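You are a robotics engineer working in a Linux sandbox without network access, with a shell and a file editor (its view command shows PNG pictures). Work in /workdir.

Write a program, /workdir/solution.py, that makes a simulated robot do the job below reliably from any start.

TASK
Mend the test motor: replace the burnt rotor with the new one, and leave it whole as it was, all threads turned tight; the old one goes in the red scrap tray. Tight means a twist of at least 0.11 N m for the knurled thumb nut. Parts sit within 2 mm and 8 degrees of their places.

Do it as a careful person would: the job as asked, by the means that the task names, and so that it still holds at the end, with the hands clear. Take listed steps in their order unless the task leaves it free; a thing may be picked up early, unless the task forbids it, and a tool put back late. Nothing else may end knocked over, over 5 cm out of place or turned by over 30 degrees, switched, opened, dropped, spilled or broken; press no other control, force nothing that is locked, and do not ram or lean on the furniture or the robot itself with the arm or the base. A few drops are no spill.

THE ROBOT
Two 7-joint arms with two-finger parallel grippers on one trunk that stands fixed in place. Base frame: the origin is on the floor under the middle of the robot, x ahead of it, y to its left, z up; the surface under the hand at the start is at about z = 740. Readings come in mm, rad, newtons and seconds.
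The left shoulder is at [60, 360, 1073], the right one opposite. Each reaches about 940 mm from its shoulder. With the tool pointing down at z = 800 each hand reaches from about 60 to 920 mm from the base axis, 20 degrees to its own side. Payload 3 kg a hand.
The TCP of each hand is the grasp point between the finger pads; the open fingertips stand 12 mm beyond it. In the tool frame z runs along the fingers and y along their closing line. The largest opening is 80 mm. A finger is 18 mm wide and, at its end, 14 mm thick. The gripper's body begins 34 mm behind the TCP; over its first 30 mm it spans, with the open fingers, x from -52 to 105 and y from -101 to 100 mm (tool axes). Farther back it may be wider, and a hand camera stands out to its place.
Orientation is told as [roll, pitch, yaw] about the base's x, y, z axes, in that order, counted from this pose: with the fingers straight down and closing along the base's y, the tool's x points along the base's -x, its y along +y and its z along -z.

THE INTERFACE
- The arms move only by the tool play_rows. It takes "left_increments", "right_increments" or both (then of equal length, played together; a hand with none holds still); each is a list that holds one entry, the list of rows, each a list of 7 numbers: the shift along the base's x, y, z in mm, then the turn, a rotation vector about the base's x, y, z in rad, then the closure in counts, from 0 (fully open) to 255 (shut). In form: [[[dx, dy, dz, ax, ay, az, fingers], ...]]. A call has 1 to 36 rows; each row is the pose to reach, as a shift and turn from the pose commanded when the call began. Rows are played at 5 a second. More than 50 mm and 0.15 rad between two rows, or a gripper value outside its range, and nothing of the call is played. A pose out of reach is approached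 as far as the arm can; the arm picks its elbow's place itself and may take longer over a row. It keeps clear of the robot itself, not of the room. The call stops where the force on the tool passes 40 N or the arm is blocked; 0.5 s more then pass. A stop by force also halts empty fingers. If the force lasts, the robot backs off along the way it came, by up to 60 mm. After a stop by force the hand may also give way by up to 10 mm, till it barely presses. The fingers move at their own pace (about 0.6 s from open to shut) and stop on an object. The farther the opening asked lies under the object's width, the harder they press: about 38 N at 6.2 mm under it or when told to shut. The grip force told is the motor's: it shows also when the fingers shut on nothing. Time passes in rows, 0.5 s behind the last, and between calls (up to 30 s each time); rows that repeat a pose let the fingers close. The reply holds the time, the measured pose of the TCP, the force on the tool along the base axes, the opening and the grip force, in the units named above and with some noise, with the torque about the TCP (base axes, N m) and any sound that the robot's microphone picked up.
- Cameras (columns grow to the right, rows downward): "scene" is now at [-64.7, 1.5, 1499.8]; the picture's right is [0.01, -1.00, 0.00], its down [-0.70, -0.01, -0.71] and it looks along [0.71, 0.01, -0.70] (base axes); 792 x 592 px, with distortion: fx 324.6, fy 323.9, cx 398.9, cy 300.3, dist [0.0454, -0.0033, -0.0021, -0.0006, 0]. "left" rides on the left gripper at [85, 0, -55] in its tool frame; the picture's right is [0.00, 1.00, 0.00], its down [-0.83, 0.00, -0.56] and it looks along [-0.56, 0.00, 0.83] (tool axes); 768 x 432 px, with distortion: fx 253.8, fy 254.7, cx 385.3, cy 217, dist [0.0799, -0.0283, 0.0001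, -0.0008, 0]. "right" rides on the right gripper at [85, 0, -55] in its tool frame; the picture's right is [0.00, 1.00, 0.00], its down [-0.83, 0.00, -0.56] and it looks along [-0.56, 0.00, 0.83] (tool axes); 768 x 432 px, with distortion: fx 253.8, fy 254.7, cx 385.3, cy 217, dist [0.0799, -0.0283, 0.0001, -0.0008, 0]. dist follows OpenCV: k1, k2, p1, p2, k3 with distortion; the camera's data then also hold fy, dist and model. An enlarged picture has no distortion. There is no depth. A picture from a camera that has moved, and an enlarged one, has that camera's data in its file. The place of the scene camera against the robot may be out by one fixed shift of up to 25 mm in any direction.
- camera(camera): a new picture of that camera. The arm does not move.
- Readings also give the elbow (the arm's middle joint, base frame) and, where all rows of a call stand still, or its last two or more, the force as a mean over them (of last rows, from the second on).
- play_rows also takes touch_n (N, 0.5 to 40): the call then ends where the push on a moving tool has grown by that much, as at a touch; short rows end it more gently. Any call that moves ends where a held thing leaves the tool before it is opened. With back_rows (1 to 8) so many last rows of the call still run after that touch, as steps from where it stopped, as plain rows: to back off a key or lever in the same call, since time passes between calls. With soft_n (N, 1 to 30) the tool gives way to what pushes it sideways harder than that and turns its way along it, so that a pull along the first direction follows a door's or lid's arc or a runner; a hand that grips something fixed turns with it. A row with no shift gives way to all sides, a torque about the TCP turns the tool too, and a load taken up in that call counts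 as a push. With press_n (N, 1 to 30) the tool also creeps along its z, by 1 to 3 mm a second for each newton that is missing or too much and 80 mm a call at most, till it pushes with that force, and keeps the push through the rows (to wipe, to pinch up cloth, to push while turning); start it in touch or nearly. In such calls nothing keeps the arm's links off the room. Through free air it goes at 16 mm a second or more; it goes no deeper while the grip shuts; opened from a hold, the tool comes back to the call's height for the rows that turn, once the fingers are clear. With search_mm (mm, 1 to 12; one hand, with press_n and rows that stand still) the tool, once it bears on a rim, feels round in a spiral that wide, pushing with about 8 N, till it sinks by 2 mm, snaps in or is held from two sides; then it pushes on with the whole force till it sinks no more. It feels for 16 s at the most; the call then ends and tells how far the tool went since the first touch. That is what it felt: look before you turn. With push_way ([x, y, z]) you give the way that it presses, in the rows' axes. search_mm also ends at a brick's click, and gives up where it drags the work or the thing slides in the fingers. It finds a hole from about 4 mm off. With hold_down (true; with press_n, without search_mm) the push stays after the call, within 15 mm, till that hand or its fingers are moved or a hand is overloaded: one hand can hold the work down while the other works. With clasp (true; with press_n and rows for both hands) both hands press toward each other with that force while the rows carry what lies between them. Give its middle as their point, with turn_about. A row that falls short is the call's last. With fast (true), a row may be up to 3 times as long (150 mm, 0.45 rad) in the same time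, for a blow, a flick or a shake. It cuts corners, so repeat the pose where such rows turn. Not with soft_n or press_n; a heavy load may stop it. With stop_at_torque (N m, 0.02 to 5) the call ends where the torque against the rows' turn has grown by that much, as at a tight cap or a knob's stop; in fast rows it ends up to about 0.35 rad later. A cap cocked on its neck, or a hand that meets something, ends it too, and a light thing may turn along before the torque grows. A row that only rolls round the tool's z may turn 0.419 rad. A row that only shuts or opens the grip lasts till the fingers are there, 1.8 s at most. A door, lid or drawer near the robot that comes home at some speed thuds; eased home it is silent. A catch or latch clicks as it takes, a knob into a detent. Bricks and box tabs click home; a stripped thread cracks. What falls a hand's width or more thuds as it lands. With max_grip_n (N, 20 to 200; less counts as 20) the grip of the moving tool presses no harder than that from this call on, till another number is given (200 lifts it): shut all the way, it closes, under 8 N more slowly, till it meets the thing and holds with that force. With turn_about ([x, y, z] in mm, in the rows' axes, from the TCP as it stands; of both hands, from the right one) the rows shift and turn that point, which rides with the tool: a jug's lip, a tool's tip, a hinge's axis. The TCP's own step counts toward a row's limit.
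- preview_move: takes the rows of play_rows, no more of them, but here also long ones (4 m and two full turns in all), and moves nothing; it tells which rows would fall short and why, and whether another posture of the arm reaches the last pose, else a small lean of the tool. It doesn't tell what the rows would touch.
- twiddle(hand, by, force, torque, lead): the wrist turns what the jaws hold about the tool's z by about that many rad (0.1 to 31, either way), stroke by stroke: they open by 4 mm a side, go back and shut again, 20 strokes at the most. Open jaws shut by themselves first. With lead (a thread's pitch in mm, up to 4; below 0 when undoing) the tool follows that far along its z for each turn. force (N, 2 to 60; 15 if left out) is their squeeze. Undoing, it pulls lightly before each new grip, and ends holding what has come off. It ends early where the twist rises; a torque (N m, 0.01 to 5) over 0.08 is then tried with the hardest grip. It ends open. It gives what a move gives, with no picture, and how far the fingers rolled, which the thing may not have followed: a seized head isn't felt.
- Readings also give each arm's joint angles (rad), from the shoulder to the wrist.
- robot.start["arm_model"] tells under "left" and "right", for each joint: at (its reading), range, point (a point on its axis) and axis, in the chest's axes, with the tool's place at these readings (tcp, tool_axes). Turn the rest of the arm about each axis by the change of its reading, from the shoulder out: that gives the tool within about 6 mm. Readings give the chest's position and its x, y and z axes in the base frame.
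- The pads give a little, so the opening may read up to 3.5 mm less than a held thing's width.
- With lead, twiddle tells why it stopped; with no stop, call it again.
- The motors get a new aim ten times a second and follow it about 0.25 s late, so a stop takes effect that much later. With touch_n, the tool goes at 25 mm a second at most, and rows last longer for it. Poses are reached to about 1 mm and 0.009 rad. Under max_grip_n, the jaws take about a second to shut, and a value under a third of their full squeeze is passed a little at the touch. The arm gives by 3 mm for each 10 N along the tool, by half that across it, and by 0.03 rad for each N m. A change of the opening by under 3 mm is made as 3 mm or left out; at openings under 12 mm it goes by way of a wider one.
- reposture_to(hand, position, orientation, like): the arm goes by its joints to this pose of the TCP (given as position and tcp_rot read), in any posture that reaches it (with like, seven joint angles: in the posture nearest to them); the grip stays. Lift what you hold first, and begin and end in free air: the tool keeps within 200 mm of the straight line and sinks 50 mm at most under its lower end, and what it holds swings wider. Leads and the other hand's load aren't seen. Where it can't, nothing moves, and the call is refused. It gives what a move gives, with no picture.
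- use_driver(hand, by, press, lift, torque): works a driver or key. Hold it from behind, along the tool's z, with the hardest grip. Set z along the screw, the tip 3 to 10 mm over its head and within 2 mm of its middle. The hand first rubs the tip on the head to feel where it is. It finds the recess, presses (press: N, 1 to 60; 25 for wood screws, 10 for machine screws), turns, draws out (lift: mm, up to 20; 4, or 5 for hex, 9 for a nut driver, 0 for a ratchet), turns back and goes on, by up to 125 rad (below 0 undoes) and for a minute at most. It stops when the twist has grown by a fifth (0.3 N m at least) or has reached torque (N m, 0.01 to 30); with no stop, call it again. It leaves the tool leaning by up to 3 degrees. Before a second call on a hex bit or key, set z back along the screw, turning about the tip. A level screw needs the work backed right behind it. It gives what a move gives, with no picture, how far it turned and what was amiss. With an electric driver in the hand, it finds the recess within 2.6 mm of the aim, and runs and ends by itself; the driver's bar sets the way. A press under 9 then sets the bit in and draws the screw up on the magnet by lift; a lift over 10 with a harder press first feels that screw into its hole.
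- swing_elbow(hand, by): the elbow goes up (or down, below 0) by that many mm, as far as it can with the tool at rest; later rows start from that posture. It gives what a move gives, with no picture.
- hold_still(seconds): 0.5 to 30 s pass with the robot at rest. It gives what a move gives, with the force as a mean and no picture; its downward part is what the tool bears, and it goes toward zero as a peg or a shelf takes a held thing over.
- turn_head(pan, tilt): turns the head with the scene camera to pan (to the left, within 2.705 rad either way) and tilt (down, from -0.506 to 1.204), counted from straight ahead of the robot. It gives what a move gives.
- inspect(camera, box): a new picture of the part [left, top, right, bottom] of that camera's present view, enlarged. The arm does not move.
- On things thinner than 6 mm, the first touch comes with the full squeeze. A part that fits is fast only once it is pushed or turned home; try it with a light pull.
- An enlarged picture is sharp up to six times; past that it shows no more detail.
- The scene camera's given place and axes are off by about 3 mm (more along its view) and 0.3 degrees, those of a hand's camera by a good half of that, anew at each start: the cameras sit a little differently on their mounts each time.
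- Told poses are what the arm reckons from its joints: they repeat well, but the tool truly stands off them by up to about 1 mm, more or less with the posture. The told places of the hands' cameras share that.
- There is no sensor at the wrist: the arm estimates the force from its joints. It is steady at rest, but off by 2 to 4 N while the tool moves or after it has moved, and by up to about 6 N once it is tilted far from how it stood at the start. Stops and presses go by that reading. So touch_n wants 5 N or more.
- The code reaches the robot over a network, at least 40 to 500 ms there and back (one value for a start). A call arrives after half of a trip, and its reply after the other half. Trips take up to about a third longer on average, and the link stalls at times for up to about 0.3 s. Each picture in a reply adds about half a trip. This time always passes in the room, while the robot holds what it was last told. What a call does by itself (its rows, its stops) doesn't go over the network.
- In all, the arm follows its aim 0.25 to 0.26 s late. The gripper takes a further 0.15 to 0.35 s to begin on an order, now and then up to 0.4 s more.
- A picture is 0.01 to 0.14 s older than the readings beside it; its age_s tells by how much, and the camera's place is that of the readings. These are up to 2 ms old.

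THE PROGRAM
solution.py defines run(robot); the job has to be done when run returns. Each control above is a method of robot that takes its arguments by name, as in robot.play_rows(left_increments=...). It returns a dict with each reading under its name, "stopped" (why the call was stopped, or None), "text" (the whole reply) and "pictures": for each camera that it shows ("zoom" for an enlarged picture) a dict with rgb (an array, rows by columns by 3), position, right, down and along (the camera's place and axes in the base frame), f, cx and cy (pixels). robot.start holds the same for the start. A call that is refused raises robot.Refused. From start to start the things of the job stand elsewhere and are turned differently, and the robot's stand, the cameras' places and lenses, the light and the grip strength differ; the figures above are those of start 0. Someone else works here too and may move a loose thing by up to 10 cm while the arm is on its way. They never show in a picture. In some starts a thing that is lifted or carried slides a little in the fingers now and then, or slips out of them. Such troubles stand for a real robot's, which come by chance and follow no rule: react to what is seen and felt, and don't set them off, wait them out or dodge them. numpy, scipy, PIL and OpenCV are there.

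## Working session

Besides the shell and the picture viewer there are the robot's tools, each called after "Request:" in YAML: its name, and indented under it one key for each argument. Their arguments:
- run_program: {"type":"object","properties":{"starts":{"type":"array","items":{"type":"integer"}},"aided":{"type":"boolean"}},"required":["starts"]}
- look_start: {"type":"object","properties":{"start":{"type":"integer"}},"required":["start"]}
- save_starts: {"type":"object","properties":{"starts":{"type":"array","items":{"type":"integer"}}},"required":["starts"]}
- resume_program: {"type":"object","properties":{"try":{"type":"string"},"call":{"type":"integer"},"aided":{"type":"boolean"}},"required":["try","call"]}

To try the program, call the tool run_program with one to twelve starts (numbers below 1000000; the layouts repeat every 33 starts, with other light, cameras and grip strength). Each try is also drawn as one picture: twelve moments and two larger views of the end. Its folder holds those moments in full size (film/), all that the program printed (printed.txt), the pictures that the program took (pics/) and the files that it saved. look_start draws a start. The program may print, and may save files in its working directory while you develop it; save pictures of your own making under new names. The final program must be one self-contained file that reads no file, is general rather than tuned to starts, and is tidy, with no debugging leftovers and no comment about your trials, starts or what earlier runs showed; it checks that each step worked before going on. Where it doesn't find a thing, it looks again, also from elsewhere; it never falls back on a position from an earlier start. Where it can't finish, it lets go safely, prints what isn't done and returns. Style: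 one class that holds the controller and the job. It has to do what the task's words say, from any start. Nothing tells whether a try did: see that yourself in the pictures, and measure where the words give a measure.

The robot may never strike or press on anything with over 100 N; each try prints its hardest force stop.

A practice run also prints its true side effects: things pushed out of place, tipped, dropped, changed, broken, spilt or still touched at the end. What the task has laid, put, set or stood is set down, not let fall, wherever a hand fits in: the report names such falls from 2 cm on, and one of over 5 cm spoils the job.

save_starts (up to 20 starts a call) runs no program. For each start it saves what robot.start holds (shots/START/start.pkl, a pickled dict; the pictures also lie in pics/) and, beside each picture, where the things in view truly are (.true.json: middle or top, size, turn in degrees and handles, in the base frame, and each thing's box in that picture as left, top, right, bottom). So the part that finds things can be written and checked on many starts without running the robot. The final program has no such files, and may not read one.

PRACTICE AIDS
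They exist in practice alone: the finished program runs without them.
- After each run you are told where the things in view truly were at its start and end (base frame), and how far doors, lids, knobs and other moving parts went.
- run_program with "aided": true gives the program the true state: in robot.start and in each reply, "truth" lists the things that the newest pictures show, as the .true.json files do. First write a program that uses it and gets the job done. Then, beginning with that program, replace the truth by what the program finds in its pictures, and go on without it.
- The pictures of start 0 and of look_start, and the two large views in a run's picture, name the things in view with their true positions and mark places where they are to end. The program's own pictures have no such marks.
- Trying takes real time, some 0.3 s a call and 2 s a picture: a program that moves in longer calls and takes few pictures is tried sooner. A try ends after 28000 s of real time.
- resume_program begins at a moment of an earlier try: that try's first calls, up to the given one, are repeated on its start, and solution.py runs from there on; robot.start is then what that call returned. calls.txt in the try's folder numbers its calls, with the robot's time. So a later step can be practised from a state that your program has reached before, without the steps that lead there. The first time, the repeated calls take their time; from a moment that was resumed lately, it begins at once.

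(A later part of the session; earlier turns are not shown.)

```bash
cd /workdir/dev; wc -l src/*.py; cat src/a_head.py src/b_parts.py
```

```text
  166 src/a_head.py
  173 src/b_parts.py
  236 src/b_sight.py
  268 src/c_motion.py
  200 src/d_look.py
  398 src/e_handle.py
 1441 total
"""Mend the test motor: change its burnt rotor for the new one and close it up again.

Lengths are in mm and angles in rad, in the robot's base frame. A pose is a pair (p, R).
Things are found by fitting their shapes to the pictures of the hand cameras. A step that goes
wrong raises RuntimeError; it is taken up again once all that was lost has been found.
"""
from types import SimpleNamespace

import cv2
import numpy as np
from scipy.spatial.transform import Rotation

HANDS = ("left", "right")
SIDE = {"left": 1, "right": -1}
TABLE = 740.0
UP = np.array([0.0, 0.0, 1.0])
EYE = np.eye(3)
DOWN = np.diag([-1.0, 1.0, -1.0])
FLIP = np.diag([-1.0, -1.0, 1.0])
AHEAD = np.array([750.0, 0.0, TABLE])
REST_POSE = {hand: (np.array([600.0, 440.0 * SIDE[hand], 1080.0]), DOWN) for hand in HANDS}
SURVEY_POSE = {hand: (np.array([585.0, 170.0 * SIDE[hand], 1080.0]), DOWN) for hand in HANDS}


# ---- Geometry

def unit(v):
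    v = np.asarray(v, float)
    return v / np.linalg.norm(v, axis=-1, keepdims=True)


def turn(rotvec):
    return Rotation.from_rotvec(rotvec).as_matrix()


def rotvec(R):
    return Rotation.from_matrix(R).as_rotvec()


def wrap(angle):
    return (angle + np.pi) % (2 * np.pi) - np.pi


def level(angle):
    return np.stack([np.cos(angle), np.sin(angle), np.zeros_like(angle)], -1)


def swing(a, b):
    """The rotation vector that takes one direction to another by the shortest way."""
    axis = np.cross(a, b)
    size = np.linalg.norm(axis)
    return axis * np.arctan2(size, a @ b) / max(size, 1e-9)


def upright(yaw):
    """The tool pointing down."""
    return turn(UP * yaw) @ DOWN


def slanted(azimuth, tilt):
    """The tool coming in from the side of the azimuth, with its camera on that side."""
    return turn(UP * azimuth) @ turn([0, tilt, 0]) @ FLIP @ DOWN


def compose(a, b):
    return a[0] + a[1] @ b[0], a[1] @ b[1]


def stacked(poses):
    """Many poses as one pair of arrays."""
    return tuple(map(np.array, zip(*poses)))


def inverse(pose):
    return -pose[1].T @ pose[0], pose[1].T


def raised(pose, by):
    return pose[0] + UP * by, pose[1]


def backed(pose, by):
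    return pose[0] - pose[1][..., 2] * by, pose[1]


def apart(a, b):
    """The distance between two poses and the angle between their z axes."""
    return np.linalg.norm(a[0] - b[0]), np.linalg.norm(swing(a[1][:, 2], b[1][:, 2]))


def lean_and_yaw(R):
    """Splits a tool orientation so that R = turn(lean) @ upright(yaw)."""
    lean = swing(-UP, R[:, 2])
    rest = turn(-lean) @ R @ DOWN
    return lean, np.arctan2(rest[1, 0], rest[0, 0])


def line(start, end, laps=0, step=40.0):
    """Poses from start to end, one row apart; laps adds whole turns of the wrist."""
    (lean0, yaw0), (lean1, yaw1) = lean_and_yaw(start[1]), lean_and_yaw(end[1])
    shift, lean, yaw = end[0] - start[0], lean1 - lean0, wrap(yaw1 - yaw0) + 2 * np.pi * laps
    count = int(max(np.linalg.norm(shift) / step, (np.linalg.norm(lean) + abs(yaw)) / 0.14)) + 1
    return [(start[0] + shift * f, turn(lean0 + lean * f) @ upright(yaw0 + yaw * f))
            for f in np.arange(1, count + 1) / count]


def boxes(*corners):
    """Boxes from pairs of opposite corners; the rows of one are middle, half sizes and three axes."""
    low, high = np.array(corners, float).transpose(1, 0, 2)
    return np.array([[(a + b) / 2, np.abs(b - a) / 2, *EYE] for a, b in zip(low, high)])


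def placed(shape, p, R):
    """The boxes of a shape at one pose or at many."""
    out = np.einsum("...ij,bkj->...bki", R, shape)
    out[..., 0, :] += np.asarray(p)[..., None, :]
    out[..., 1, :] = shape[:, 1]
    return out


def heights(b):
    """The lowest and the highest z of each box."""
    half = (np.abs(b[..., 2:, 2]) * b[..., 1, :]).sum(-1)
    return b[..., 0, 2] - half, b[..., 0, 2] + half


def box_gap(a, b):
    """The widest gap along a separating axis between each box of a and each of b; rough from 20 mm on."""
    axes = b[:, 2:].reshape(-1, 3).T
    reach = (np.abs(a[..., 2:, :] @ axes) * a[..., 1, :, None]).sum(-2) + b[:, 1].ravel()
    gaps = np.abs(a[..., 0, :] @ axes - (b[:, 2:] @ b[:, 0, :, None]).ravel()) - reach
    gaps = gaps.reshape(*a.shape[:-2], len(b), 3).max(-1)
    close = np.nonzero(gaps < 20)
    a, b = a[close[:-1]], b[close[-1]]
    axes = np.concatenate([a[:, 2:], np.cross(a[:, 2:, None], b[:, None, 2:]).reshape(-1, 9, 3)], 1)
    size = np.linalg.norm(axes, axis=-1)
    reach = sum(np.abs(axes @ box[:, 2:].swapaxes(1, 2)) @ box[:, 1, :, None] for box in (a, b))
    gap = (np.abs(axes @ (b[:, 0] - a[:, 0])[..., None]) - reach)[..., 0]
    gaps[close] = np.maximum(gaps[close], np.where(size > 1e-3, gap / np.maximum(size, 1e-3), -np.inf).max(-1))
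    return gaps


def point_gap(p, b):
    """The signed distance from each point to each box."""
    along = p @ b[:, 2:].reshape(-1, 3).T - (b[:, 2:] @ b[:, 0, :, None]).ravel()
    d = np.abs(along).reshape(*p.shape[:-1], len(b), 3) - b[:, 1]
    return np.linalg.norm(np.maximum(d, 0), axis=-1) + np.minimum(d.max(-1), 0)


# ---- The robot's shape

def hand_boxes(opening):
    """The hand with its camera and, after these, the fingers, in the tool frame."""
    return boxes(((-24, -101, -60), (24, 101, -34)), ((-33, -101, -126), (33, 101, -60)),
                 ((-52, -25, -100), (-20, 25, -45)), ((62, -22, -85), (105, 22, -34)), ((20, -10, -105), (80, 10, -50)),
                 *[((-wide, side * opening / 2, back), (wide, side * (opening / 2 + thick), front)) for side in (-1, 1)
                   for wide, thick, back, front in ((9, 14, -8, 12), (10, 21, -20, -8), (11, 27, -34, -20))])


# How far each of those boxes is kept over a top.
HEADROOM = np.repeat([4.0, 1.5], [5, 6])
# Balls round the right arm: the joint each follows, its place from the wrist with all joints at zero, its radius.
LINKS = np.array([(3, 82, 0, -384, 72), (3, 40, 0, -330, 62), (4, 0, 0, -265, 57), (4, 0, 10, -210, 56),
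                  (4, 0, 45, -160, 48), (4, 0, 70, -120, 42), (4, 0, 85, -80, 40), (4, 0, 85, -40, 45),
                  (4, 0, 80, 0, 52), (5, 0, 10, 0, 56), (5, -44, 0, -10, 55), (5, -88, 0, -45, 48),
                  (5, -88, 0, 20, 48), (6, -88, 0, 70, 47), (6, -148, 0, 85, 30), (6, -28, 0, 85, 30)])


# ---- The things

MAT, RED, COPPER, BRASS, PALE, DARK, STEEL, PRINT, ANY = range(9)


def block(colour, low, high, R=EYE):
    """A convex piece is a colour, a lower and an upper ring of corners, and the box round them."""
    ring = [(low[0], low[1]), (high[0], low[1]), (high[0], high[1]), (low[0], high[1])]
    rings = np.array([[(*corner, z) for corner in ring] for z in (low[2], high[2])], float)
    return moved([(colour, rings, boxes((low, high))[0])], (0, 0, 0), R)


def disc(colour, low, high, radius, upper_radius=None, at=(0, 0)):
    ring = level(np.arange(20) * np.pi / 10)
    rings = np.array([ring * r * 1.008 + (*at, z) for z, r in ((low, radius), (high, upper_radius or radius))])
    return [(colour, rings, boxes((rings.min((0, 1)), rings.max((0, 1))))[0])]


def moved(pieces, p, R=EYE):
    return [(colour, rings @ R.T + p, placed(box[None], p, R)[0]) for colour, rings, box in pieces]


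def paired(pieces):
    return pieces + moved(pieces, (0, 0, 0), FLIP)


def solid(pieces):
    """The faces, edges and boxes of a thing that is made of convex pieces."""
    normals, corners, ends, sides, sharp, first = [], [], [], [], [], []
    for _, (low, high), _ in pieces:
        n, start = len(low), len(normals)
        first.append(start)
        floor = unit(np.cross(low[2] - low[0], low[1] - low[0]))
        normals += [*unit(np.cross(np.roll(low, -1, 0) - low, high - low)), floor, -floor]
        corners += [*low, low[0], high[0]]
        for i in range(n):
            ends += [(low[i - 1], low[i]), (high[i - 1], high[i]), (low[i], high[i])]
            sides += [(start + (i - 1) % n, start + other) for other in (n, n + 1, i)]
            sharp += [True, True, n == 4]
    return SimpleNamespace(normals=np.array(normals), offsets=np.multiply(normals, corners).sum(1), first=first,
                           ends=np.array(ends), sides=np.array(sides), sharp=np.array(sharp),
                           colours=np.array([piece[0] for piece in pieces]),
                           boxes=np.array([piece[2] for piece in pieces]),
                           radius=np.linalg.norm(ends, axis=-1).max())


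def rotor(winding):
    return (disc(STEEL, -42, 54.3, 2.3) + disc(PALE, -31.2, -25, 5) + disc(winding, -25, -22.5, 5, 11)
            + disc(winding, -22.5, -16.3, 11, 13.3) + disc(STEEL, -16.3, 16.3, 14)
            + disc(winding, 16.3, 23.3, 13.3, 11.2) + disc(winding, 23.3, 26.2, 11.2, 5) + disc(winding, 26.2, 39.5, 7))


def foot(shape, R):
    """How high a shape's origin stands when it rests on a flat top with these axes."""
    return -(shape.ends @ R[2]).min()


def grip(p, R, width, cost=0.0, skew=0.0):
    """The tool's pose in a part's frame as the fingers come, and once they have squared the part between them.
    Parts are fitted with the grips that cost less than 1."""
    p = np.array(p, float)
    opening = width / np.cos(skew) + 18 * abs(np.tan(skew)) + (9 if skew else 12)
    return SimpleNamespace(pose=(p, turn([skew, 0, 0]) @ R), shut=(p, R), width=width, cost=cost, opening=opening)


def pinch(point, back, azimuth, tilt, roll, width, cost, skew=0.0):
    """A grip that comes at a point from the side of the azimuth, with the TCP so far short of it."""
    R = slanted(azimuth, tilt) @ turn(UP * roll)
    return grip(point - R[:, 2] * back, R, width, cost, skew)


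def usable(name, grips):
    """Those of the grips in which the part is in the way of neither hand nor fingers, the cheapest first."""
    def gap(grip):
        return box_gap(placed(hand_boxes(grip.width + 4), *grip.shut), SHAPES[name].boxes).min()

    return sorted((grip for grip in grips if gap(grip) > 0.2), key=lambda grip: grip.cost)


# Each thing's frame has z up as it stands in use. The studs lie along the motor's y.
STUD, PITCH, THREAD = 33.0, 0.8, 4.9
TIGHT = 0.11
STROKE = 5.2
# The height of the TCP over a tight nut's middle at which turning fingers pass over the bearing and the shaft.
TURNING = 12.0
LEAD = PITCH * STROKE / (2 * np.pi)
NUTS = ("left nut", "right nut")
BIG_THINGS = ("leaflet", "tray", "holder")
SEATS = {"burnt rotor": (0, 0, 52.3), "new rotor": (0, 0, 52.3), "bridge": (0, 0, 102),
         "left nut": (0, STUD, 108.5), "right nut": (0, -STUD, 108.5)}
LYING = turn([0, -np.pi / 2, 0])
PIECES = {
    "table": block(MAT, (0, -560, -40), (1090, 560, 0)) + block(ANY, (0, -1500, -40), (1800, 1500, -0.1)),
    "leaflet": (block(PRINT, (-3, -210, 0), (0, 210, 306), turn([0, -0.518, 0]))
                + block(PRINT, (-193, -210, 0), (-151, 210, 255))),
    "tray": (block(RED, (-65, -80, 0), (65, 80, 3))
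             + paired(block(RED, (60, -80, 0), (65, 80, 40)) + block(RED, (-65, 75, 0), (65, 80, 40))
                      + block(RED, (60, -86, 35), (71, 86, 40)) + block(RED, (-71, 75, 35), (71, 86, 40)))),
    "holder": block(PALE, (-30, -35, 0), (30, 35, 16)) + disc(DARK, 15, 16.1, 3),
    "base": (block(PALE, (-47.5, -61, 0), (47.5, 61, 8))
             + paired(block(BRASS, (16, -48, 8), (22, 48, 16)) + block(BRASS, (-22, 42, 8), (22, 48, 16)))),
    "motor": (block(PALE, (-14, -41, 8), (14, 41, 16)) + block(STEEL, (-10, -28, 16), (10, 28, 32))
              + disc(DARK, 32, 70, 25) + disc(DARK, 69, 70.1, 16)
              + paired(moved(disc(COPPER, -10.5, 10.5, 3.3), (20.5, 0, 75.5), turn([np.pi / 2, 0, 0]))
                       + disc(STEEL, 16, 99, 2.4, at=(0, STUD)) + disc(PALE, 99, 105.8, 2.5, at=(0, STUD))
                       + disc(PALE, 105.8, 107, 2.5, 1.4, (0, STUD)))),
    "bridge": (block(PALE, (-12, -41, -8), (12, 41, 0)) + disc(COPPER, 0, 3, 8) + disc(STEEL, 2, 3.1, 2.7)
               + paired(block(STEEL, (-8, 17, -32), (8, 25, -8)) + disc(STEEL, -8.1, 0.1, 3.1, at=(0, STUD)))),
    "burnt rotor": rotor(DARK),
    "new rotor": rotor(COPPER),
    **{nut: disc(BRASS, -3.5, 6.5, 8.7) + disc(BRASS, -6.5, -3.5, 5.5) + disc(ANY, -6.55, 6.55, 2.8)
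       for nut in NUTS},
}
PIECES["whole"] = PIECES["base"] + PIECES["motor"] + [
    piece for name in ("bridge", *NUTS) for piece in moved(PIECES[name], SEATS[name])]
SHAPES = {name: solid(pieces) for name, pieces in PIECES.items()}
# The colour by which each thing is picked out.
KEYS = {"leaflet": PRINT, "tray": RED, "whole": BRASS, "holder": PALE, "bridge": PALE,
        "burnt rotor": DARK, "new rotor": COPPER, **{nut: BRASS for nut in NUTS}}
# Heights over the seat at which each kind of part is clear of the motor, and is about to enter it.
LIFTS = {"nut": (25, 12), "rotor": (115, 62), "bridge": (45, 20)}
# Turns that leave each kind of part as it is.
SAME = {"nut": turn(np.outer(np.arange(24) * np.pi / 12, UP)), "rotor": turn(np.outer(np.arange(48) * np.pi / 24, UP)),
        "bridge": EYE[None]}
QUARTER, ROLLS = np.pi / 2, (0, np.pi)
GRIPS = {
    "nut": [grip((0, 0, 8.5), DOWN, 18)]
    + [pinch((0, 0, 1.5), 5, 0, tilt, roll, 18, 1) for tilt in np.arange(1, 19) * np.pi / 18 for roll in ROLLS]
    + [pinch((0, 0, 0), 5, 0, QUARTER, roll + QUARTER, 13, 3) for roll in ROLLS],
    "rotor": [grip((2, 0, 44), slanted(0, np.pi / 4), 14)] + usable("new rotor", [
        pinch((0, 0, z), 0, 0, QUARTER + tilt, roll, width, 1 + abs(z) / 15 + 4 * abs(skew) + 2 * abs(tilt), skew)
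        for z, width in ((0, 28), (10, 28), (-10, 28), (39, 14), (-36, 10)) for roll in ROLLS
        for skew in (0, 0.2, -0.2, 0.4, -0.4, 0.6, -0.6) for tilt in (0, 0.25, -0.25, 0.5, -0.5, 0.8, -0.8)])
    + [pinch((0, 0, 0.5), 20, 0, QUARTER, roll + QUARTER, 48, 13, skew) for roll in ROLLS for skew in (0, 0.2, -0.2)],
    "bridge": usable("bridge", [
        pinch((0, y, -4), 4, QUARTER, tilt, roll, 24, 3 * abs(np.sin(tilt / 2)) + abs(y) / 10)
        for y in (0, 15, -15, 28, -28) for tilt in np.arange(-7, 9) * np.pi / 8 for roll in ROLLS])
    + [pinch((0, 0, -26), 8, side, tilt, roll, 50, 2)
       for side in ROLLS for tilt in np.arange(1.1, 3.2, 0.17) for roll in ROLLS]
    + [pinch((0, 0, -2.5), 4, side + tilt, QUARTER, roll + QUARTER, 11, 3)
       for side in ROLLS for tilt in (0, 0.3, -0.3) for roll in ROLLS],
}
# The ways each kind of part lies on a flat top, each with a grip that takes it on towards the first of them.
RESTS = {"nut": [(EYE, GRIPS["nut"][0]), (LYING, pinch((0, 0, 1.5), 5, 0, 0.7, 0, 18, 1)),
                 (DOWN, pinch((0, 0, 1.5), 5, 0, 2.27, 0, 18, 1))],
         "rotor": [(LYING, GRIPS["rotor"][0])],
         "bridge": [(EYE, GRIPS["bridge"][0])]
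         + [(turn([0, -1.43 * np.cos(side), 0]), pinch((0, 0, -26), 8, side, 1.1, np.pi, 50, 2)) for side in ROLLS]
         + [(DOWN, pinch((0, 0, -26), 8, 0, 2.63, np.pi, 50, 2))]}
# How far each kind of part may lean when it is let go, and still falls into its rest.
LEANS = {"nut": (0, 0.35, -0.35), "rotor": (0, 0.3, 0.5), "bridge": (0, 0.2, -0.2)}


def kind(name):
    return name.split()[-1]


def squared(name, pose):
    """A part's pose as seen, less what can't be seen well: a slight lean, and a round part's roll."""
    p, R = pose
    axis = UP * np.sign(R[2, 2]) if abs(R[2, 2]) > 0.99 else R[:, 2]
    if kind(name) == "bridge":
        return p, turn(swing(R[:, 2], axis)) @ R
    x = unit(UP - axis * axis[2] + [1e-6, 0, 0])
    return p, np.column_stack([x, np.cross(axis, x), axis])


def leaned(name, poses):
    """The poses in which a part may be let go to come to rest in one of the given ones."""
    return [(p + UP * (foot(SHAPES[name], R @ tip) - foot(SHAPES[name], R)), R @ tip)
            for tip in turn(np.outer(LEANS[kind(name)], [0, 1, 0])) for p, R in poses]
```

```bash
cd /workdir/dev; cat src/c_motion.py
```

```text
class MotorRepair:
    def __init__(self, robot):
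        self.robot = robot
        self.state = robot.start
        self.arms = {hand: self.arm_model(hand) for hand in HANDS}
        self.cameras = {hand: self.camera_model(hand) for hand in HANDS}
        self.aim = {hand: self.pose(hand) for hand in HANDS}
        self.free_moves = {hand: 1 for hand in HANDS}
        self.opening = {hand: 50.0 for hand in HANDS}
        self.held = {hand: None for hand in HANDS}
        self.working = HANDS[0]
        self.things = {"table": (UP * TABLE, EYE)}
        self.missing = {name: (AHEAD, EYE) for name in ("leaflet", "tray", "whole", "holder", "new rotor")}
        self.laid = set()
        self.failed = []

    # ---- The arms' model

    def arm_model(self, hand):
        told = self.robot.start["arm_model"][hand]
        chest, axes = np.array(self.state["chest position"]), np.array(self.state["chest axes"])
        arm = {"at": np.array(told["at"]), "range": np.array(told["range"]),
               "point": told["point"] @ axes + chest, "axis": unit(told["axis"] @ axes),
               "tcp": told["tcp"] @ axes + chest, "tool": (told["tool_axes"] @ axes).T}
        arm["middle"] = arm["range"][6].mean()
        R, t = self.chain(arm, np.zeros(7))
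        balls = R[5] @ arm["point"][5] + t[5] + LINKS[:, 1:4] * [1, -SIDE[hand], 1]
        arm["balls"] = np.einsum("kji,kj->ki", R[LINKS[:, 0]], balls - t[LINKS[:, 0]])
        return arm

    @staticmethod
    def chain(arm, q):
        """How each link has turned and shifted from the model's posture at the joint angles q."""
        steps = turn((arm["axis"] * (q - arm["at"])[..., None]).reshape(-1, 3)).reshape(*q.shape, 3, 3)
        R, t = [EYE], [np.zeros(3)]
        for i in range(7):
            R.append(R[-1] @ steps[..., i, :, :])
            t.append(t[-1] + (R[-2] - R[-1]) @ arm["point"][i])
        return np.stack(R[1:], -3), np.stack(t[1:], -2)

    def balls(self, hand, q):
        R, t = self.chain(self.arms[hand], q)
        link = LINKS[:, 0]
        return np.einsum("...kij,kj->...ki", R[..., link, :, :], self.arms[hand]["balls"]) + t[..., link, :]

    def miss(self, hand, q, p, R):
        """The way from the tool to the pose (in m and rad) and what each joint does to the tool."""
        arm = self.arms[hand]
        turns, shifts = self.chain(arm, q)
        last = turns[..., 6, :, :]
        tcp = last @ arm["tcp"] + shifts[..., 6, :]
        axes = np.einsum("...kij,kj->...ki", turns, arm["axis"])
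        points = np.einsum("...kij,kj->...ki", turns, arm["point"]) + shifts
        error = np.concatenate([(p - tcp) / 1000, rotvec(R @ (last @ arm["tool"]).swapaxes(-1, -2))], -1)
        return error, np.concatenate([np.cross(axes, tcp[..., None, :] - points) / 1000, axes], -1)

    @staticmethod
    def joint_step(error, effect):
        step = (effect @ np.linalg.solve(effect.swapaxes(-1, -2) @ effect + 1e-5 * np.eye(6), error[..., None]))[..., 0]
        return step * 0.3 / np.maximum(np.abs(step).max(-1, keepdims=True), 0.3)

    def joint_room(self, hand, q):
        """How far the posture is from a joint's end, a stretched elbow and a straight wrist."""
        low, high = self.arms[hand]["range"].T
        return np.minimum(np.minimum(q - low, high - q).min(-1), np.minimum(q[..., 3] - 0.55, q[..., 5] - 0.25))

    def postures(self, hand, p, R):
        """Joint angles with the elbow up for many poses, and their joint room (below 0: out of reach)."""
        arm = self.arms[hand]
        q = np.tile([0, 0.6, 0, 1.5, 0, 1.0, 0], (len(p), 1))
        out = p - arm["point"][0]
        q[:, 0] = np.arctan2(out[:, 1], out[:, 0]) * arm["axis"][0, 2]
        error, effect = self.miss(hand, q, p, R)
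        q[:, 6] = (error[:, 3:] * effect[:, 6, 3:]).sum(1)
        for _ in range(25):
            error, effect = self.miss(hand, q, p, R)
            effect[:, 2] = 0
            q += self.joint_step(error, effect)
            q[:, 3] = np.maximum(q[:, 3], 0.55)
        q[:, 6] = arm["middle"] + wrap(q[:, 6] - arm["middle"])
        return q, np.where(np.abs(error).max(1) < 5e-4, self.joint_room(hand, q), -1.0)

    def trace(self, hand, q, poses):
        """The joint angles that the robot will take along the poses, or None where it can't follow."""
        path = []
        for p, R in poses:
            for _ in range(3):
                error, effect = self.miss(hand, q, p, R)
                q = q + self.joint_step(error, effect)
            if np.abs(error).max() > 2e-3 or self.joint_room(hand, q) < -0.02:
                return None
            path.append(q)

    # ---- Clearance

    def scene(self, *skip):
        return [(SHAPES[name], *pose) for name, pose in self.things.items() if name not in skip]

    def obstacles(self, *skip):
        return np.concatenate([placed(shape.boxes, p, R) for shape, p, R in self.scene(*skip)])

    def arm_boxes(self, hand):
        balls = list(zip(self.balls(hand, self.joints(hand)), LINKS[:, 4]))[2::2]
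        return np.concatenate([placed(hand_boxes(80), *self.pose(hand)),
                               boxes(*[(middle - radius, middle + radius) for middle, radius in balls])])

    def arm_gap(self, hand, q, around):
        """The arm's least gap in each posture; it counts a third, as the arm's shape is less sure."""
        return (point_gap(self.balls(hand, q), around).min(-1) - LINKS[:, 4]).min(-1) / 3

    @staticmethod
    def tool_gap(shape, p, R, around, bonus=0.0):
        """The least gap of boxes that ride with the tool at each pose; one to what lies wholly beneath gets the bonus."""
        near = around[point_gap(p, around).min(0) < 200]
        if not len(near):
            return np.full(len(p), 99.0)
        shape = placed(shape, p, R)
        beneath = heights(near)[1] < heights(shape)[0][..., None] - 1
        return (box_gap(shape, near) + bonus * beneath).min((1, 2))

    def rate(self, hand, poses, opening, *skip, least=0.0):
        """A mark for each of the tool's poses, about the clearance in mm, and the wrist's angle there."""
        p, R = poses
        marks, wrists, around = np.full(len(p), -99.0), np.zeros(len(p)), self.obstacles(*skip)
        for i in range(0, len(p), 200):
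            gaps = self.tool_gap(hand_boxes(opening), p[i:i + 200], R[i:i + 200], around, 10.0)
            ok = np.flatnonzero(gaps > least)
            if len(ok):
                q, room = self.postures(hand, p[i + ok], R[i + ok])
                reach = np.minimum(self.arm_gap(hand, q, around), 50 * room)
                marks[i + ok], wrists[i + ok] = np.where(reach > 1, np.minimum(gaps[ok], reach), -99), q[:, 6]
        return marks, wrists

    def rate_with_ways(self, hand, poses, opening, *skip, least=0.0):
        """Like rate, but for the ways to each pose as well, along the tool and from above."""
        marks, wrists = self.rate(hand, poses, opening, *skip, least=least)
        ok = np.flatnonzero(marks > least)
        tools = poses[0][ok], poses[1][ok]
        ways = [np.concatenate(parts) for parts in zip(backed(tools, 25), backed(tools, 50), raised(tools, 40))]
        marks[ok] = np.minimum(marks[ok], self.rate(hand, ways, opening, *skip, least=least)[0].reshape(3, -1).min(0))
        return marks, wrists

    # ---- Moving

    def call(self, control, **arguments):
        self.state = getattr(self.robot, control)(**arguments)
        return self.state["stopped"]

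    def pose(self, hand):
        return (np.array(self.state[hand + "_position"], float),
                Rotation.from_euler("xyz", self.state[hand + "_tcp_rot"]).as_matrix() @ DOWN)

    def joints(self, hand):
        return np.array(self.state[hand + "_joint angles"], float)

    def width(self, hand):
        return self.state[hand + "_gripper_width"]

    def row(self, hand, shift=(0, 0, 0), spin=(0, 0, 0)):
        return [*map(float, shift), *map(float, spin), float(np.clip((80 - self.opening[hand]) * 255 / 80, 0, 255))]

    def reset_aim(self, hand):
        self.aim[hand], self.free_moves[hand] = self.pose(hand), 1

    def rows(self, hand, rows, **options):
        """Plays rows and keeps track of the pose commanded, which the measured one scatters round."""
        p, R = self.aim[hand]
        p, R = p + rows[-1][:3], turn(rows[-1][3:6]) @ R
        stopped = self.call("play_rows", **{hand + "_increments": [rows]}, **options)
        at, axes = self.pose(hand)
        if stopped or "press_n" in options or np.linalg.norm(at - p) > 2:
            self.reset_aim(hand)
        else:
            share = max(1 / self.free_moves[hand], 0.2)
            self.aim[hand] = p + share * (at - p), turn(share * rotvec(axes @ R.T)) @ R
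            self.free_moves[hand] += 1
        load = self.held[hand]
        if load and (self.width(hand) < load.width / 2 or "left the tool" in (stopped or "")):
            self.held[hand] = None
            self.lose(load.name, compose((at, axes), inverse(load.pose)), "has slipped from the fingers")
        return stopped

    def play(self, hand, poses, **options):
        """Goes through the poses. A stop is a fault, unless a touch was reckoned with."""
        for i in range(0, len(poses), 21):
            at, axes = self.aim[hand]
            stopped = self.rows(hand, [self.row(hand, p - at, rotvec(R @ axes.T)) for p, R in poses[i:i + 21]], **options)
            if stopped and "touch_n" in options:
                return
            if stopped:
                self.missing.update({name: self.things[name] for name in BIG_THINGS if name in self.things})
                raise RuntimeError("the %s arm was stopped: %s" % (hand, stopped))

    def move(self, hand, pose, step=40.0, **options):
        self.play(hand, line(self.aim[hand], pose, step=step), **options)

    def feel(self, hand, pose, step=3.0):
        """Goes slowly to a pose, but no farther than a touch; returns the distance left."""
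        self.move(hand, pose, step, touch_n=10)
        return apart(self.pose(hand), pose)[0]

    def jaws(self, hand, opening):
        self.opening[hand] = opening
        self.rows(hand, [self.row(hand)])

    def route(self, hand, goal):
        """The lowest way to the pose that is clear of everything, or None."""
        start, q, load = self.aim[hand], self.joints(hand), self.held[hand]
        shape, step = hand_boxes(max(self.opening[hand], self.width(hand))), 25.0 if load else 40.0
        if load:
            shape = np.concatenate([shape, placed(SHAPES[load.name].boxes, *inverse(load.pose))])
        around = np.concatenate([self.obstacles(), self.arm_boxes(HANDS[hand == "left"])])
        best, best_gap = None, 0.0
        lowest = max(start[0][2], goal[0][2])
        above = [TABLE + height for height in (70, 110, 145, 190, 240, 330, 400) if TABLE + height > lowest + 10]
        for height in [None, lowest] + above:
            for laps in (0, 1, -1):
                if height is None:
                    poses = line(start, goal, laps, step)
                else:
                    up, over = ((np.append(p[:2], height), R) for p, R in (start, goal))
                    poses = line(start, up, 0, step) + line(up, over, laps, step) + line(over, goal, 0, step)
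                path = self.trace(hand, q, poses)
                if path is None:
                    continue
                gaps = np.minimum(self.arm_gap(hand, np.vstack([q, path]), around),
                                  self.tool_gap(shape, *stacked([start] + poses), around))
                gap = gaps.min() - min(gaps[0], gaps[-1], 15.0) + 15.0 if gaps[1:].min() >= min(gaps[0] - 0.5, 0) else -1.0
                if gap >= 14:
                    return poses
                if gap > best_gap:
                    best, best_gap = poses, gap
                break
        return best

    def untangle(self, hand):
        """Takes an arm up and then, by its joints, to the rest pose with the elbow up."""
        p, R = REST_POSE[hand]
        self.move(hand, raised(self.aim[hand], max(p[2] - self.aim[hand][0][2], 0)))
        if self.aim[hand][0][2] > p[2] - 20:
            like = self.postures(hand, p[None], R[None])[0][0]
            self.call("reposture_to", hand=hand, position=p.tolist(), orientation=[0, 0, 0], like=like.tolist())
            self.reset_aim(hand)

    def travel(self, hand, *goals):
        """Goes through free air to the first of the poses that it finds a way to, and returns its number."""
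        for attempt in range(3):
            if abs(self.joints(hand)[2]) > 0.35:
                self.call("swing_elbow", hand=hand, by=300)
            for number, goal in enumerate(goals[:6]):
                poses = self.route(hand, goal)
                if poses:
                    self.play(hand, poses)
                    return number
            if attempt == 0:
                self.play(hand, self.route(hand, REST_POSE[hand]) or line(self.aim[hand], raised(self.aim[hand], 40)))
            elif attempt == 1:
                self.untangle(hand)
        raise RuntimeError("the %s arm finds no clear way" % hand)

    def take_turn(self, hand):
        """Gets the other arm out of the way."""
        other, self.working = HANDS[hand == "left"], hand
        if apart(self.aim[other], REST_POSE[other])[0] > 20:
            self.travel(other, REST_POSE[other])
```

```bash
cd /workdir/dev; cat src/e_handle.py
```

```text
    # ---- Planning

    def holds(self, hand, name, poses, in_part, opening, wrist, least=0.0):
        """The ways for the tool to stand at a pose in a part's frame with the part at one of the poses, best first;
        the wrist comes from the given angle. Where the top under the part is in the way, the tool stays higher."""
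        same, taking = SAME[kind(name)], poses[0] is self.things.get(name)
        numbers = np.repeat(np.arange(len(poses)), len(same))
        p, R = stacked(poses)
        floor = (p[:, 2] + (R[:, 2] @ SHAPES[name].ends.reshape(-1, 3).T).min(1))[numbers]
        parts = p[numbers], (R[:, None] @ same).reshape(-1, 3, 3)
        p, R = compose(parts, in_part)
        tops = np.where(HEADROOM < 2, floor[:, None], TABLE)
        rise = np.maximum((tops + HEADROOM - heights(placed(hand_boxes(opening), p, R))[0]).max(1), 0)
        way = UP - R[:, :, 1] * R[:, 2:, 1] * taking
        shifts = way * (rise / np.maximum(way[:, 2], 0.1))[:, None]
        fit_for = np.flatnonzero((R[:, 2, 2] < -0.54) & (rise < (7 if taking else 12)))
        found = []
        for batch in (fit_for[i:i + 100] for i in range(0, len(fit_for), 100)):
            marks, wrists = self.rate_with_ways(hand, ((p + shifts)[batch], R[batch]), opening, name, least=least)
            for i, mark, angle in zip(batch, np.minimum(marks, 12), wrists):
                tool = p[i] + shifts[i], R[i]
                mark -= sum(5 for old in self.failed if np.linalg.norm(old[0] - tool[0]) + 40 * np.abs(old[1] - R[i]).max() < 12)
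                if mark > least:
                    cost = rise[i] / 3 + 3 * numbers[i] / len(poses) + abs(angle - wrist) * (0.3 if taking else 0.8)
                    found.append(SimpleNamespace(tool=tool, shift=shifts[i], part=(parts[0][i], parts[1][i]),
                                                 number=numbers[i], mark=mark, cost=cost, wrist=angle))
            if any(hold.mark > 9 for hold in found):
                break
        return sorted(found, key=lambda hold: hold.cost - hold.mark)

    def picks(self, hand, name, grip, least=-3.0):
        """The holds for taking a part up. An upright nut is taken with the wrist ready to screw it on."""
        pose, wrist = self.things[name], self.joints(hand)[6]
        if grip is GRIPS["nut"][0]:
            wrist = self.wound_wrist(hand, 1)
        holds = self.holds(hand, name, [pose], grip.pose, grip.opening, wrist, least)
        if not np.allclose(grip.pose[1], grip.shut[1]):
            around = self.obstacles(name, "table")
            holds = [hold for hold in holds if box_gap(
                placed(SHAPES[name].boxes, *compose(hold.tool, inverse(grip.shut))), around).min() > least - 4]
        return holds

    def plan(self, name, goals, grips, least):
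        """The hand and the grip that serve best to take a part to one of the goals, or None."""
        best, best_worth = None, -np.inf
        for grip in sorted(grips, key=lambda grip: grip.cost):
            for hand in sorted(HANDS, key=lambda hand: hand != self.working):
                cost = grip.cost + 2 * (hand != self.working)
                if 9 - cost < best_worth:
                    continue
                for pick in self.picks(hand, name, grip, max(least, best_worth + cost))[:1]:
                    for put in self.holds(hand, name, goals, grip.shut, grip.width + 12, pick.wrist)[:1]:
                        worth = min(pick.mark, put.mark) - cost - pick.cost - put.cost / 2
                        if worth > best_worth:
                            best, best_worth = (hand, grip), worth
        return best

    def spots(self, name, hands, rest, in_part, start):
        """Poses of a part on free places of the mat, near its start and the motor, where a hand has room for it."""
        shape = SHAPES[name]
        grid = np.array([(x, y, TABLE) for x in range(600, 930, 30) for y in range(-480, 481, 30)])
        grid = grid[point_gap(grid, self.obstacles("table", name)).min(1) > shape.radius + 30]
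        cost = np.linalg.norm(grid - start, axis=1) + np.linalg.norm(grid - self.things["motor"][0], axis=1) / 2
        if name != "new rotor" and "new rotor" in self.things:
            cost += 2 * np.maximum(180 - np.linalg.norm(grid - self.things["new rotor"][0], axis=1), 0)
        grid, found = grid[cost.argsort()] + UP * foot(shape, rest), []
        yaws = turn(np.outer(np.arange(12) * np.pi / 6, UP)) @ rest
        for i in range(0, len(grid), 8):
            poses = [(p, R) for p in grid[i:i + 8] for R in yaws]
            tools = raised(compose(stacked(poses), in_part), 8)
            marks = np.max([self.rate_with_ways(hand, tools, 50, name, least=4)[0] for hand in hands], 0)
            found += [(mark, pose) for mark, pose in zip(marks, poses) if mark > 4]
            if sum(mark > 9 for mark, _ in found) >= 24:
                break
        enough = min(max((mark for mark, _ in found), default=0) - 2, 9)
        return [pose for mark, pose in found if mark > enough][:36]

    # ---- Picking up and setting down

    def pick(self, hand, name, grip):
        """Picks a part up; returns False if it turned out to lie otherwise than planned for."""
        self.take_turn(hand)
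        self.opening[hand] = grip.opening
        self.travel(hand, *[backed(hold.tool, 50) for hold in self.picks(hand, name, grip)])
        if self.look(hand, name) > 6:
            return False
        turns = [(np.linalg.norm(rotvec(hold.tool[1] @ self.aim[hand][1].T)), hold) for hold in self.picks(hand, name, grip)]
        hold = max((entry for entry in turns if entry[0] < 0.3), key=lambda entry: entry[1].mark - 10 * entry[0], default=[None])[-1]
        if not hold:
            return False
        self.move(hand, backed(hold.tool, 30))
        if self.feel(hand, hold.tool, 5.0) > 3 or not self.shut(hand, grip):
            self.failed.append(hold.tool)
            self.release(hand, grip.opening)
            self.lose(name, self.things[name], "could not be gripped")
        lift = LIFTS[kind(name)][0] if self.height(name) < 25 else 30
        self.take_on(hand, name, grip, hold.tool[1].T @ (self.aim[hand][0] - hold.tool[0] + hold.shift) * [1, 0, 1])
        self.move(hand, raised(self.aim[hand], lift), 10.0)
        return True

    def shut(self, hand, grip):
        self.jaws(hand, 0)
        return abs(self.width(hand) - grip.width) < 4.5

    def take_on(self, hand, name, grip, offset=np.zeros(3)):
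        self.things.pop(name, None)
        self.laid.discard(name)
        self.held[hand] = SimpleNamespace(name=name, pose=compose(grip.shut, (offset, EYE)), width=grip.width)

    def release(self, hand, opening):
        self.held[hand] = None
        self.jaws(hand, opening)
        self.move(hand, backed(self.aim[hand], 50), 15.0)

    def next_move(self, name, goals, grips):
        """The hand and grip for taking a part to a goal, or else those for laying it handier, with the poses for that."""
        stages = []
        for least in (2.0, -3.0):
            direct = self.plan(name, goals, grips, least)
            if direct:
                return *direct, None
            if not stages:
                able = [hand for hand in HANDS if any(self.holds(hand, name, goals, g.shut, g.opening, 0) for g in grips)]
                stages = [self.spots(name, able if rest is RESTS[kind(name)][0][0] and able else HANDS, rest, onward.pose,
                                     self.things[name][0]) for rest, onward in RESTS[kind(name)]]
            for spots in filter(None, stages):
                staged = self.plan(name, leaned(name, spots), GRIPS[kind(name)], least)
                if staged:
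                    return *staged, spots
        raise RuntimeError("the %s lies where no hand can take it" % name)

    def take(self, name, goals, grips):
        """Picks a part up with one of the grips that suits a goal, and returns the hand."""
        for _ in range(8):
            hand, grip, spots = self.next_move(name, goals, grips)
            if self.pick(hand, name, grip):
                if not spots:
                    return hand
                self.set_down(hand, spots)
        raise RuntimeError("the %s can't be taken in hand" % name)

    def puts(self, hand, goals):
        load = self.held[hand]
        return self.holds(hand, load.name, goals, load.pose, load.width + 12, self.joints(hand)[6]) if goals else []

    def bring(self, hand, goals, height):
        """Carries the held part to so high over the best of the goals, and returns the hold for that."""
        self.take_turn(hand)
        holds = self.puts(hand, goals)
        return holds[self.travel(hand, *[raised(hold.tool, height) for hold in holds])]

    def set_down(self, hand, rests):
        """Sets the held part down by feel, so that it comes to lie in one of the poses, and looks at it."""
        load = self.held[hand]
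        hold = self.bring(hand, leaned(load.name, rests), 30)
        self.look_at_load(hand)
        tool = raised(compose(hold.part, load.pose), hold.shift[2])
        self.move(hand, raised(tool, 12), 15.0)
        self.feel(hand, raised(tool, -1))
        self.things[load.name] = squared(load.name, rests[hold.number % len(rests)])
        self.laid.add(load.name)
        self.release(hand, load.width + 12)
        self.look(hand, load.name)

    def put_aside(self, hand):
        """Sets the held part down on a free place, as upright as the grip allows."""
        load = self.held[hand]
        for rest, onward in RESTS[kind(load.name)]:
            spots = self.spots(load.name, [hand], rest, onward.pose, self.aim[hand][0])
            if self.puts(hand, leaned(load.name, spots)):
                return self.set_down(hand, spots)
        raise RuntimeError("there is no place to set the %s down" % load.name)

    # ---- Fitting parts

    def take_to_fit(self, name):
        return self.take(name, [self.seat(name)], [grip for grip in GRIPS[kind(name)] if grip.cost < 1])

    def line_up(self, hand, tool):
        """Looks at the held part and the motor on the way down; returns the tool's pose with the part seated."""
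        load = self.held[hand]
        for lift in LIFTS[kind(load.name)]:
            self.move(hand, raised(tool, lift), 12.0)
            middle = compose(self.aim[hand], inverse(load.pose))[0]
            top = np.append(self.seat(load.name)[0][:2], TABLE + 85)
            view = self.picture(hand, (middle + top) / 2, abs(middle - top)[2] + 2 * SHAPES[load.name].radius + 20)
            if not self.see_load(hand, view):
                raise RuntimeError("the %s has shifted in the fingers" % load.name)
            self.see_motor(view)
            p, R = self.seat(load.name)
            axes = tool[1] @ load.pose[1].T
            if kind(load.name) == "nut":
                askew = np.hypot(*load.pose[0][:2]) > 2.5 or abs(axes[2, 2]) < 0.992
                tool = compose((p, axes), load.pose)
            else:
                tool = compose((p, R if load.name == "bridge" else turn(swing(axes[:, 2], UP)) @ axes), load.pose)
                askew = self.rate(hand, stacked([tool]), load.width + 8)[0][0] < 0
            if askew:
                raise RuntimeError("the %s sits askew in the fingers" % load.name)
        self.move(hand, raised(tool, lift), 12.0)
        return tool

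    def press(self, hand, tool, force):
        """Presses the held part down; if it stays well over the pose, feels round for the way in."""
        self.rows(hand, [self.row(hand)] * 10, press_n=force, push_way=[0, 0, -1])
        if self.pose(hand)[0][2] > tool[0][2] + 3:
            self.rows(hand, [self.row(hand)] * 3, press_n=force, push_way=[0, 0, -1], search_mm=3)

    def install(self, name):
        """Puts the rotor or the bridge in its seat."""
        if self.height(name) > 1.5:
            hand = self.take_to_fit(name)
            load = self.held[hand]
            tool = self.line_up(hand, self.bring(hand, [self.seat(name)], LIFTS[kind(name)][0]).tool)
            if self.feel(hand, raised(tool, 3)) > 3 or name == "bridge":
                self.press(hand, raised(tool, 1), 8)
            self.things[name] = self.seat(name)
            self.release(hand, load.width + 12)
            self.look(hand, name)
        if self.height(name) > 1.5:
            raise RuntimeError("the %s has not gone home" % name)

    def clear_away(self, name):
        """Gets a part off the motor and its base, and out of the tray."""
        if np.linalg.norm((self.things[name][0] - self.things["base"][0])[:2]) < 70 or self.in_tray(name):
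            rest, onward = RESTS[kind(name)][0]
            spots = self.spots(name, HANDS, rest, onward.pose, self.things[name][0])
            self.put_aside(self.take(name, leaned(name, spots), GRIPS[kind(name)]))

    def in_tray(self, name):
        return (np.abs(compose(inverse(self.things["tray"]), self.things[name])[0]) < (60, 75, 35)).all()

    def tray_poses(self, name):
        return [compose(self.things["tray"], (level(yaw) * 6 + UP * (3 + foot(SHAPES[name], LYING)), turn(UP * yaw) @ LYING))
                for yaw in np.arange(12) * np.pi / 6]

    def scrap(self, name):
        """Lays a part in the tray; one that has only fallen in is laid anew, if it can be gripped."""
        goals, grips = leaned(name, self.tray_poses(name)), GRIPS[kind(name)]
        if self.in_tray(name) and (name in self.laid or not self.plan(name, goals, grips, 2.0)):
            return
        hand = self.take(name, goals, grips)
        self.bring(hand, goals, 70)
        old = self.things["tray"]
        pose, quality = fit([self.picture(hand)], self.scene("tray"), SHAPES["tray"], old, (5, 5, 0.5, 0.003, 0.003, 0.1), 8)
        if quality < 0.25:
            self.lose("tray", old)
        self.things["tray"] = pose
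        self.set_down(hand, self.tray_poses(name))
        if not self.in_tray(name):
            raise RuntimeError("the %s is not in the tray" % name)

    # ---- The nuts

    def wound_wrist(self, hand, way):
        """The wrist's angle at the start of a stroke; way 1 tightens and -1 undoes."""
        arm = self.arms[hand]
        return arm["middle"] - way * STROKE / 2 * np.sign(arm["axis"][6] @ arm["tool"][:, 2])

    def wound(self, hand, name, way):
        """The tool's pose at the start of a stroke."""
        p = raised(self.seat(name), TURNING)[0]
        q = self.postures(hand, p[None], DOWN[None])[0][0]
        return p, upright((self.wound_wrist(hand, way) - q[6]) * self.miss(hand, q, p, DOWN)[1][6, 5])

    def straddle(self, name, way):
        """Sets a hand's open fingers round a nut that is on its stud, and returns the hand."""
        choice = self.plan(name, [self.things[name]], GRIPS["nut"][:1], -3.0)
        if not choice:
            raise RuntimeError("no hand reaches the %s" % name)
        hand = choice[0]
        self.take_turn(hand)
        self.opening[hand] = 27
        self.travel(hand, raised(self.wound(hand, name, way), 45))
        self.look(hand, name)
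        tool = raised(self.wound(hand, name, way), max(way * LEAD, 0))
        self.move(hand, raised(tool, 15))
        if self.feel(hand, tool) > 3:
            self.release(hand, 27)
            self.lose(name, self.things[name], "could not be gripped")
        return hand

    def stroke(self, hand, angle, pivot=np.zeros(3), **options):
        """Turns a nut by an angle about a point so far from the TCP, lets go and turns back.
        Returns the twist with which the nut held against the fingers at the end."""
        spins = np.outer(np.linspace(0, angle, int(abs(angle) / 0.405) + 2), self.aim[hand][1][:, 2])
        shifts = pivot - turn(spins) @ pivot + spins * LEAD / STROKE
        self.opening[hand] = 0
        forth = [self.row(hand, *row) for row in zip(shifts, spins)]
        stopped = self.rows(hand, forth + forth[-1:] * 3, **options)
        gripped = abs(self.width(hand) - GRIPS["nut"][0].width) < 4.5
        loaded = self.state[hand + "_wrist_torque"][2]
        self.opening[hand] = 27
        self.rows(hand, [self.row(hand)] * 3)
        twist = loaded - self.state[hand + "_wrist_torque"][2]
        back = [self.row(hand, *row) for row in zip(shifts[::-1] - shifts[-1], -spins)]
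        if stopped or not gripped or self.rows(hand, back[1:]):
            self.release(hand, 27)
            raise RuntimeError("a nut could not be turned")
        return twist

    def tighten(self, hand, name):
        """Turns a nut down by long strokes, then by short ones; returns whether it has twice been felt tight."""
        to_go, tight = min(self.height(name), THREAD - LEAD) * STROKE / LEAD - 2.5, 0
        for number in range(28):
            angle = np.clip(0 if tight else to_go, 1.2 - 0.13 * (number % 4), STROKE)
            tight += self.stroke(hand, angle) > TIGHT
            to_go -= angle
            if tight == 2:
                return True
        return False

    def unscrew(self, name):
        if self.height(name) == np.inf:
            return self.clear_away(name)
        hand = self.straddle(name, -1)
        for _ in range(int((THREAD + 0.4 - max(self.height(name), 0.5)) / LEAD)):
            self.stroke(hand, -STROKE)
        stopped = self.call("twiddle", hand=hand, by=-31, lead=-PITCH, force=30)
        self.reset_aim(hand)
        if "come off" not in (stopped or ""):
            self.release(hand, 27)
            raise RuntimeError("the %s has not come off" % name)
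        self.opening[hand] = 0
        self.take_on(hand, name, GRIPS["nut"][0])
        self.move(hand, raised(self.aim[hand], 15), 10.0)
        self.put_aside(hand)

    def screw_on(self, name):
        if self.height(name) > THREAD + 2:
            hand = self.take_to_fit(name)
            load = self.held[hand]
            tool = raised(self.wound(hand, name, 1), load.pose[0][2] - TURNING)
            self.travel(hand, raised(tool, LIFTS["nut"][0]))
            tool = self.line_up(hand, tool)
            self.press(hand, raised(tool, THREAD), 5)
            self.held[hand], self.things[name] = None, raised(self.seat(name), THREAD - LEAD)
            self.stroke(hand, STROKE, tool[1] @ inverse(load.pose)[0] * [1, 1, 0], press_n=5)
            self.release(hand, 27)
        hand = self.straddle(name, 1)
        tight = self.tighten(hand, name)
        self.things[name] = self.seat(name)
        self.release(hand, 27)
        self.look(hand, name)
        if self.height(name) > 3 and tight:
            self.unscrew(name)
        if self.height(name) > 3 or not tight:
            raise RuntimeError("the %s is not tight on the bridge" % name)

    # ---- The job

    def tidy_up(self):
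        """Gets ready for a step: everything is found and the hands are empty."""
        for hand in HANDS:
            if not self.held[hand] and self.opening[hand] < 20:
                self.jaws(hand, max(self.width(hand) + 12, 30))
        self.find_missing()
        for hand in HANDS:
            if self.held[hand]:
                self.put_aside(hand)

    def attempt(self, action, *arguments):
        try:
            action(*arguments)
            return True
        except (RuntimeError, self.robot.Refused) as fault:
            print("Trouble:", fault)
            return False

    def withdraw(self, hand):
        if self.held[hand]:
            self.attempt(self.put_aside, hand)
        self.travel(hand, REST_POSE[hand])

    def mend(self):
        steps = [("take off", self.unscrew, nut) for nut in NUTS]
        steps += [("take off", self.clear_away, "bridge"), ("scrap", self.scrap, "burnt rotor"),
                  ("put in", self.install, "new rotor"), ("put on", self.install, "bridge")]
        steps += [("tighten", self.screw_on, nut) for nut in NUTS]
        for hand in HANDS:
            self.attempt(self.move, hand, raised(self.aim[hand], max(SURVEY_POSE[hand][0][2] - self.aim[hand][0][2], 0)))
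        faults = 0
        while steps and faults < 6:
            if self.attempt(self.tidy_up) and self.attempt(*steps[0][1:]):
                steps, faults = steps[1:], 0
            else:
                faults += 1
        for hand in sorted(HANDS, key=lambda hand: hand != self.working):
            self.attempt(self.withdraw, hand)
        if steps:
            print("Not done:", ", ".join("%s the %s" % (deed, name) for deed, _, name in steps))
        else:
            print("The motor is mended.")


def run(robot):
    MotorRepair(robot).mend()
```

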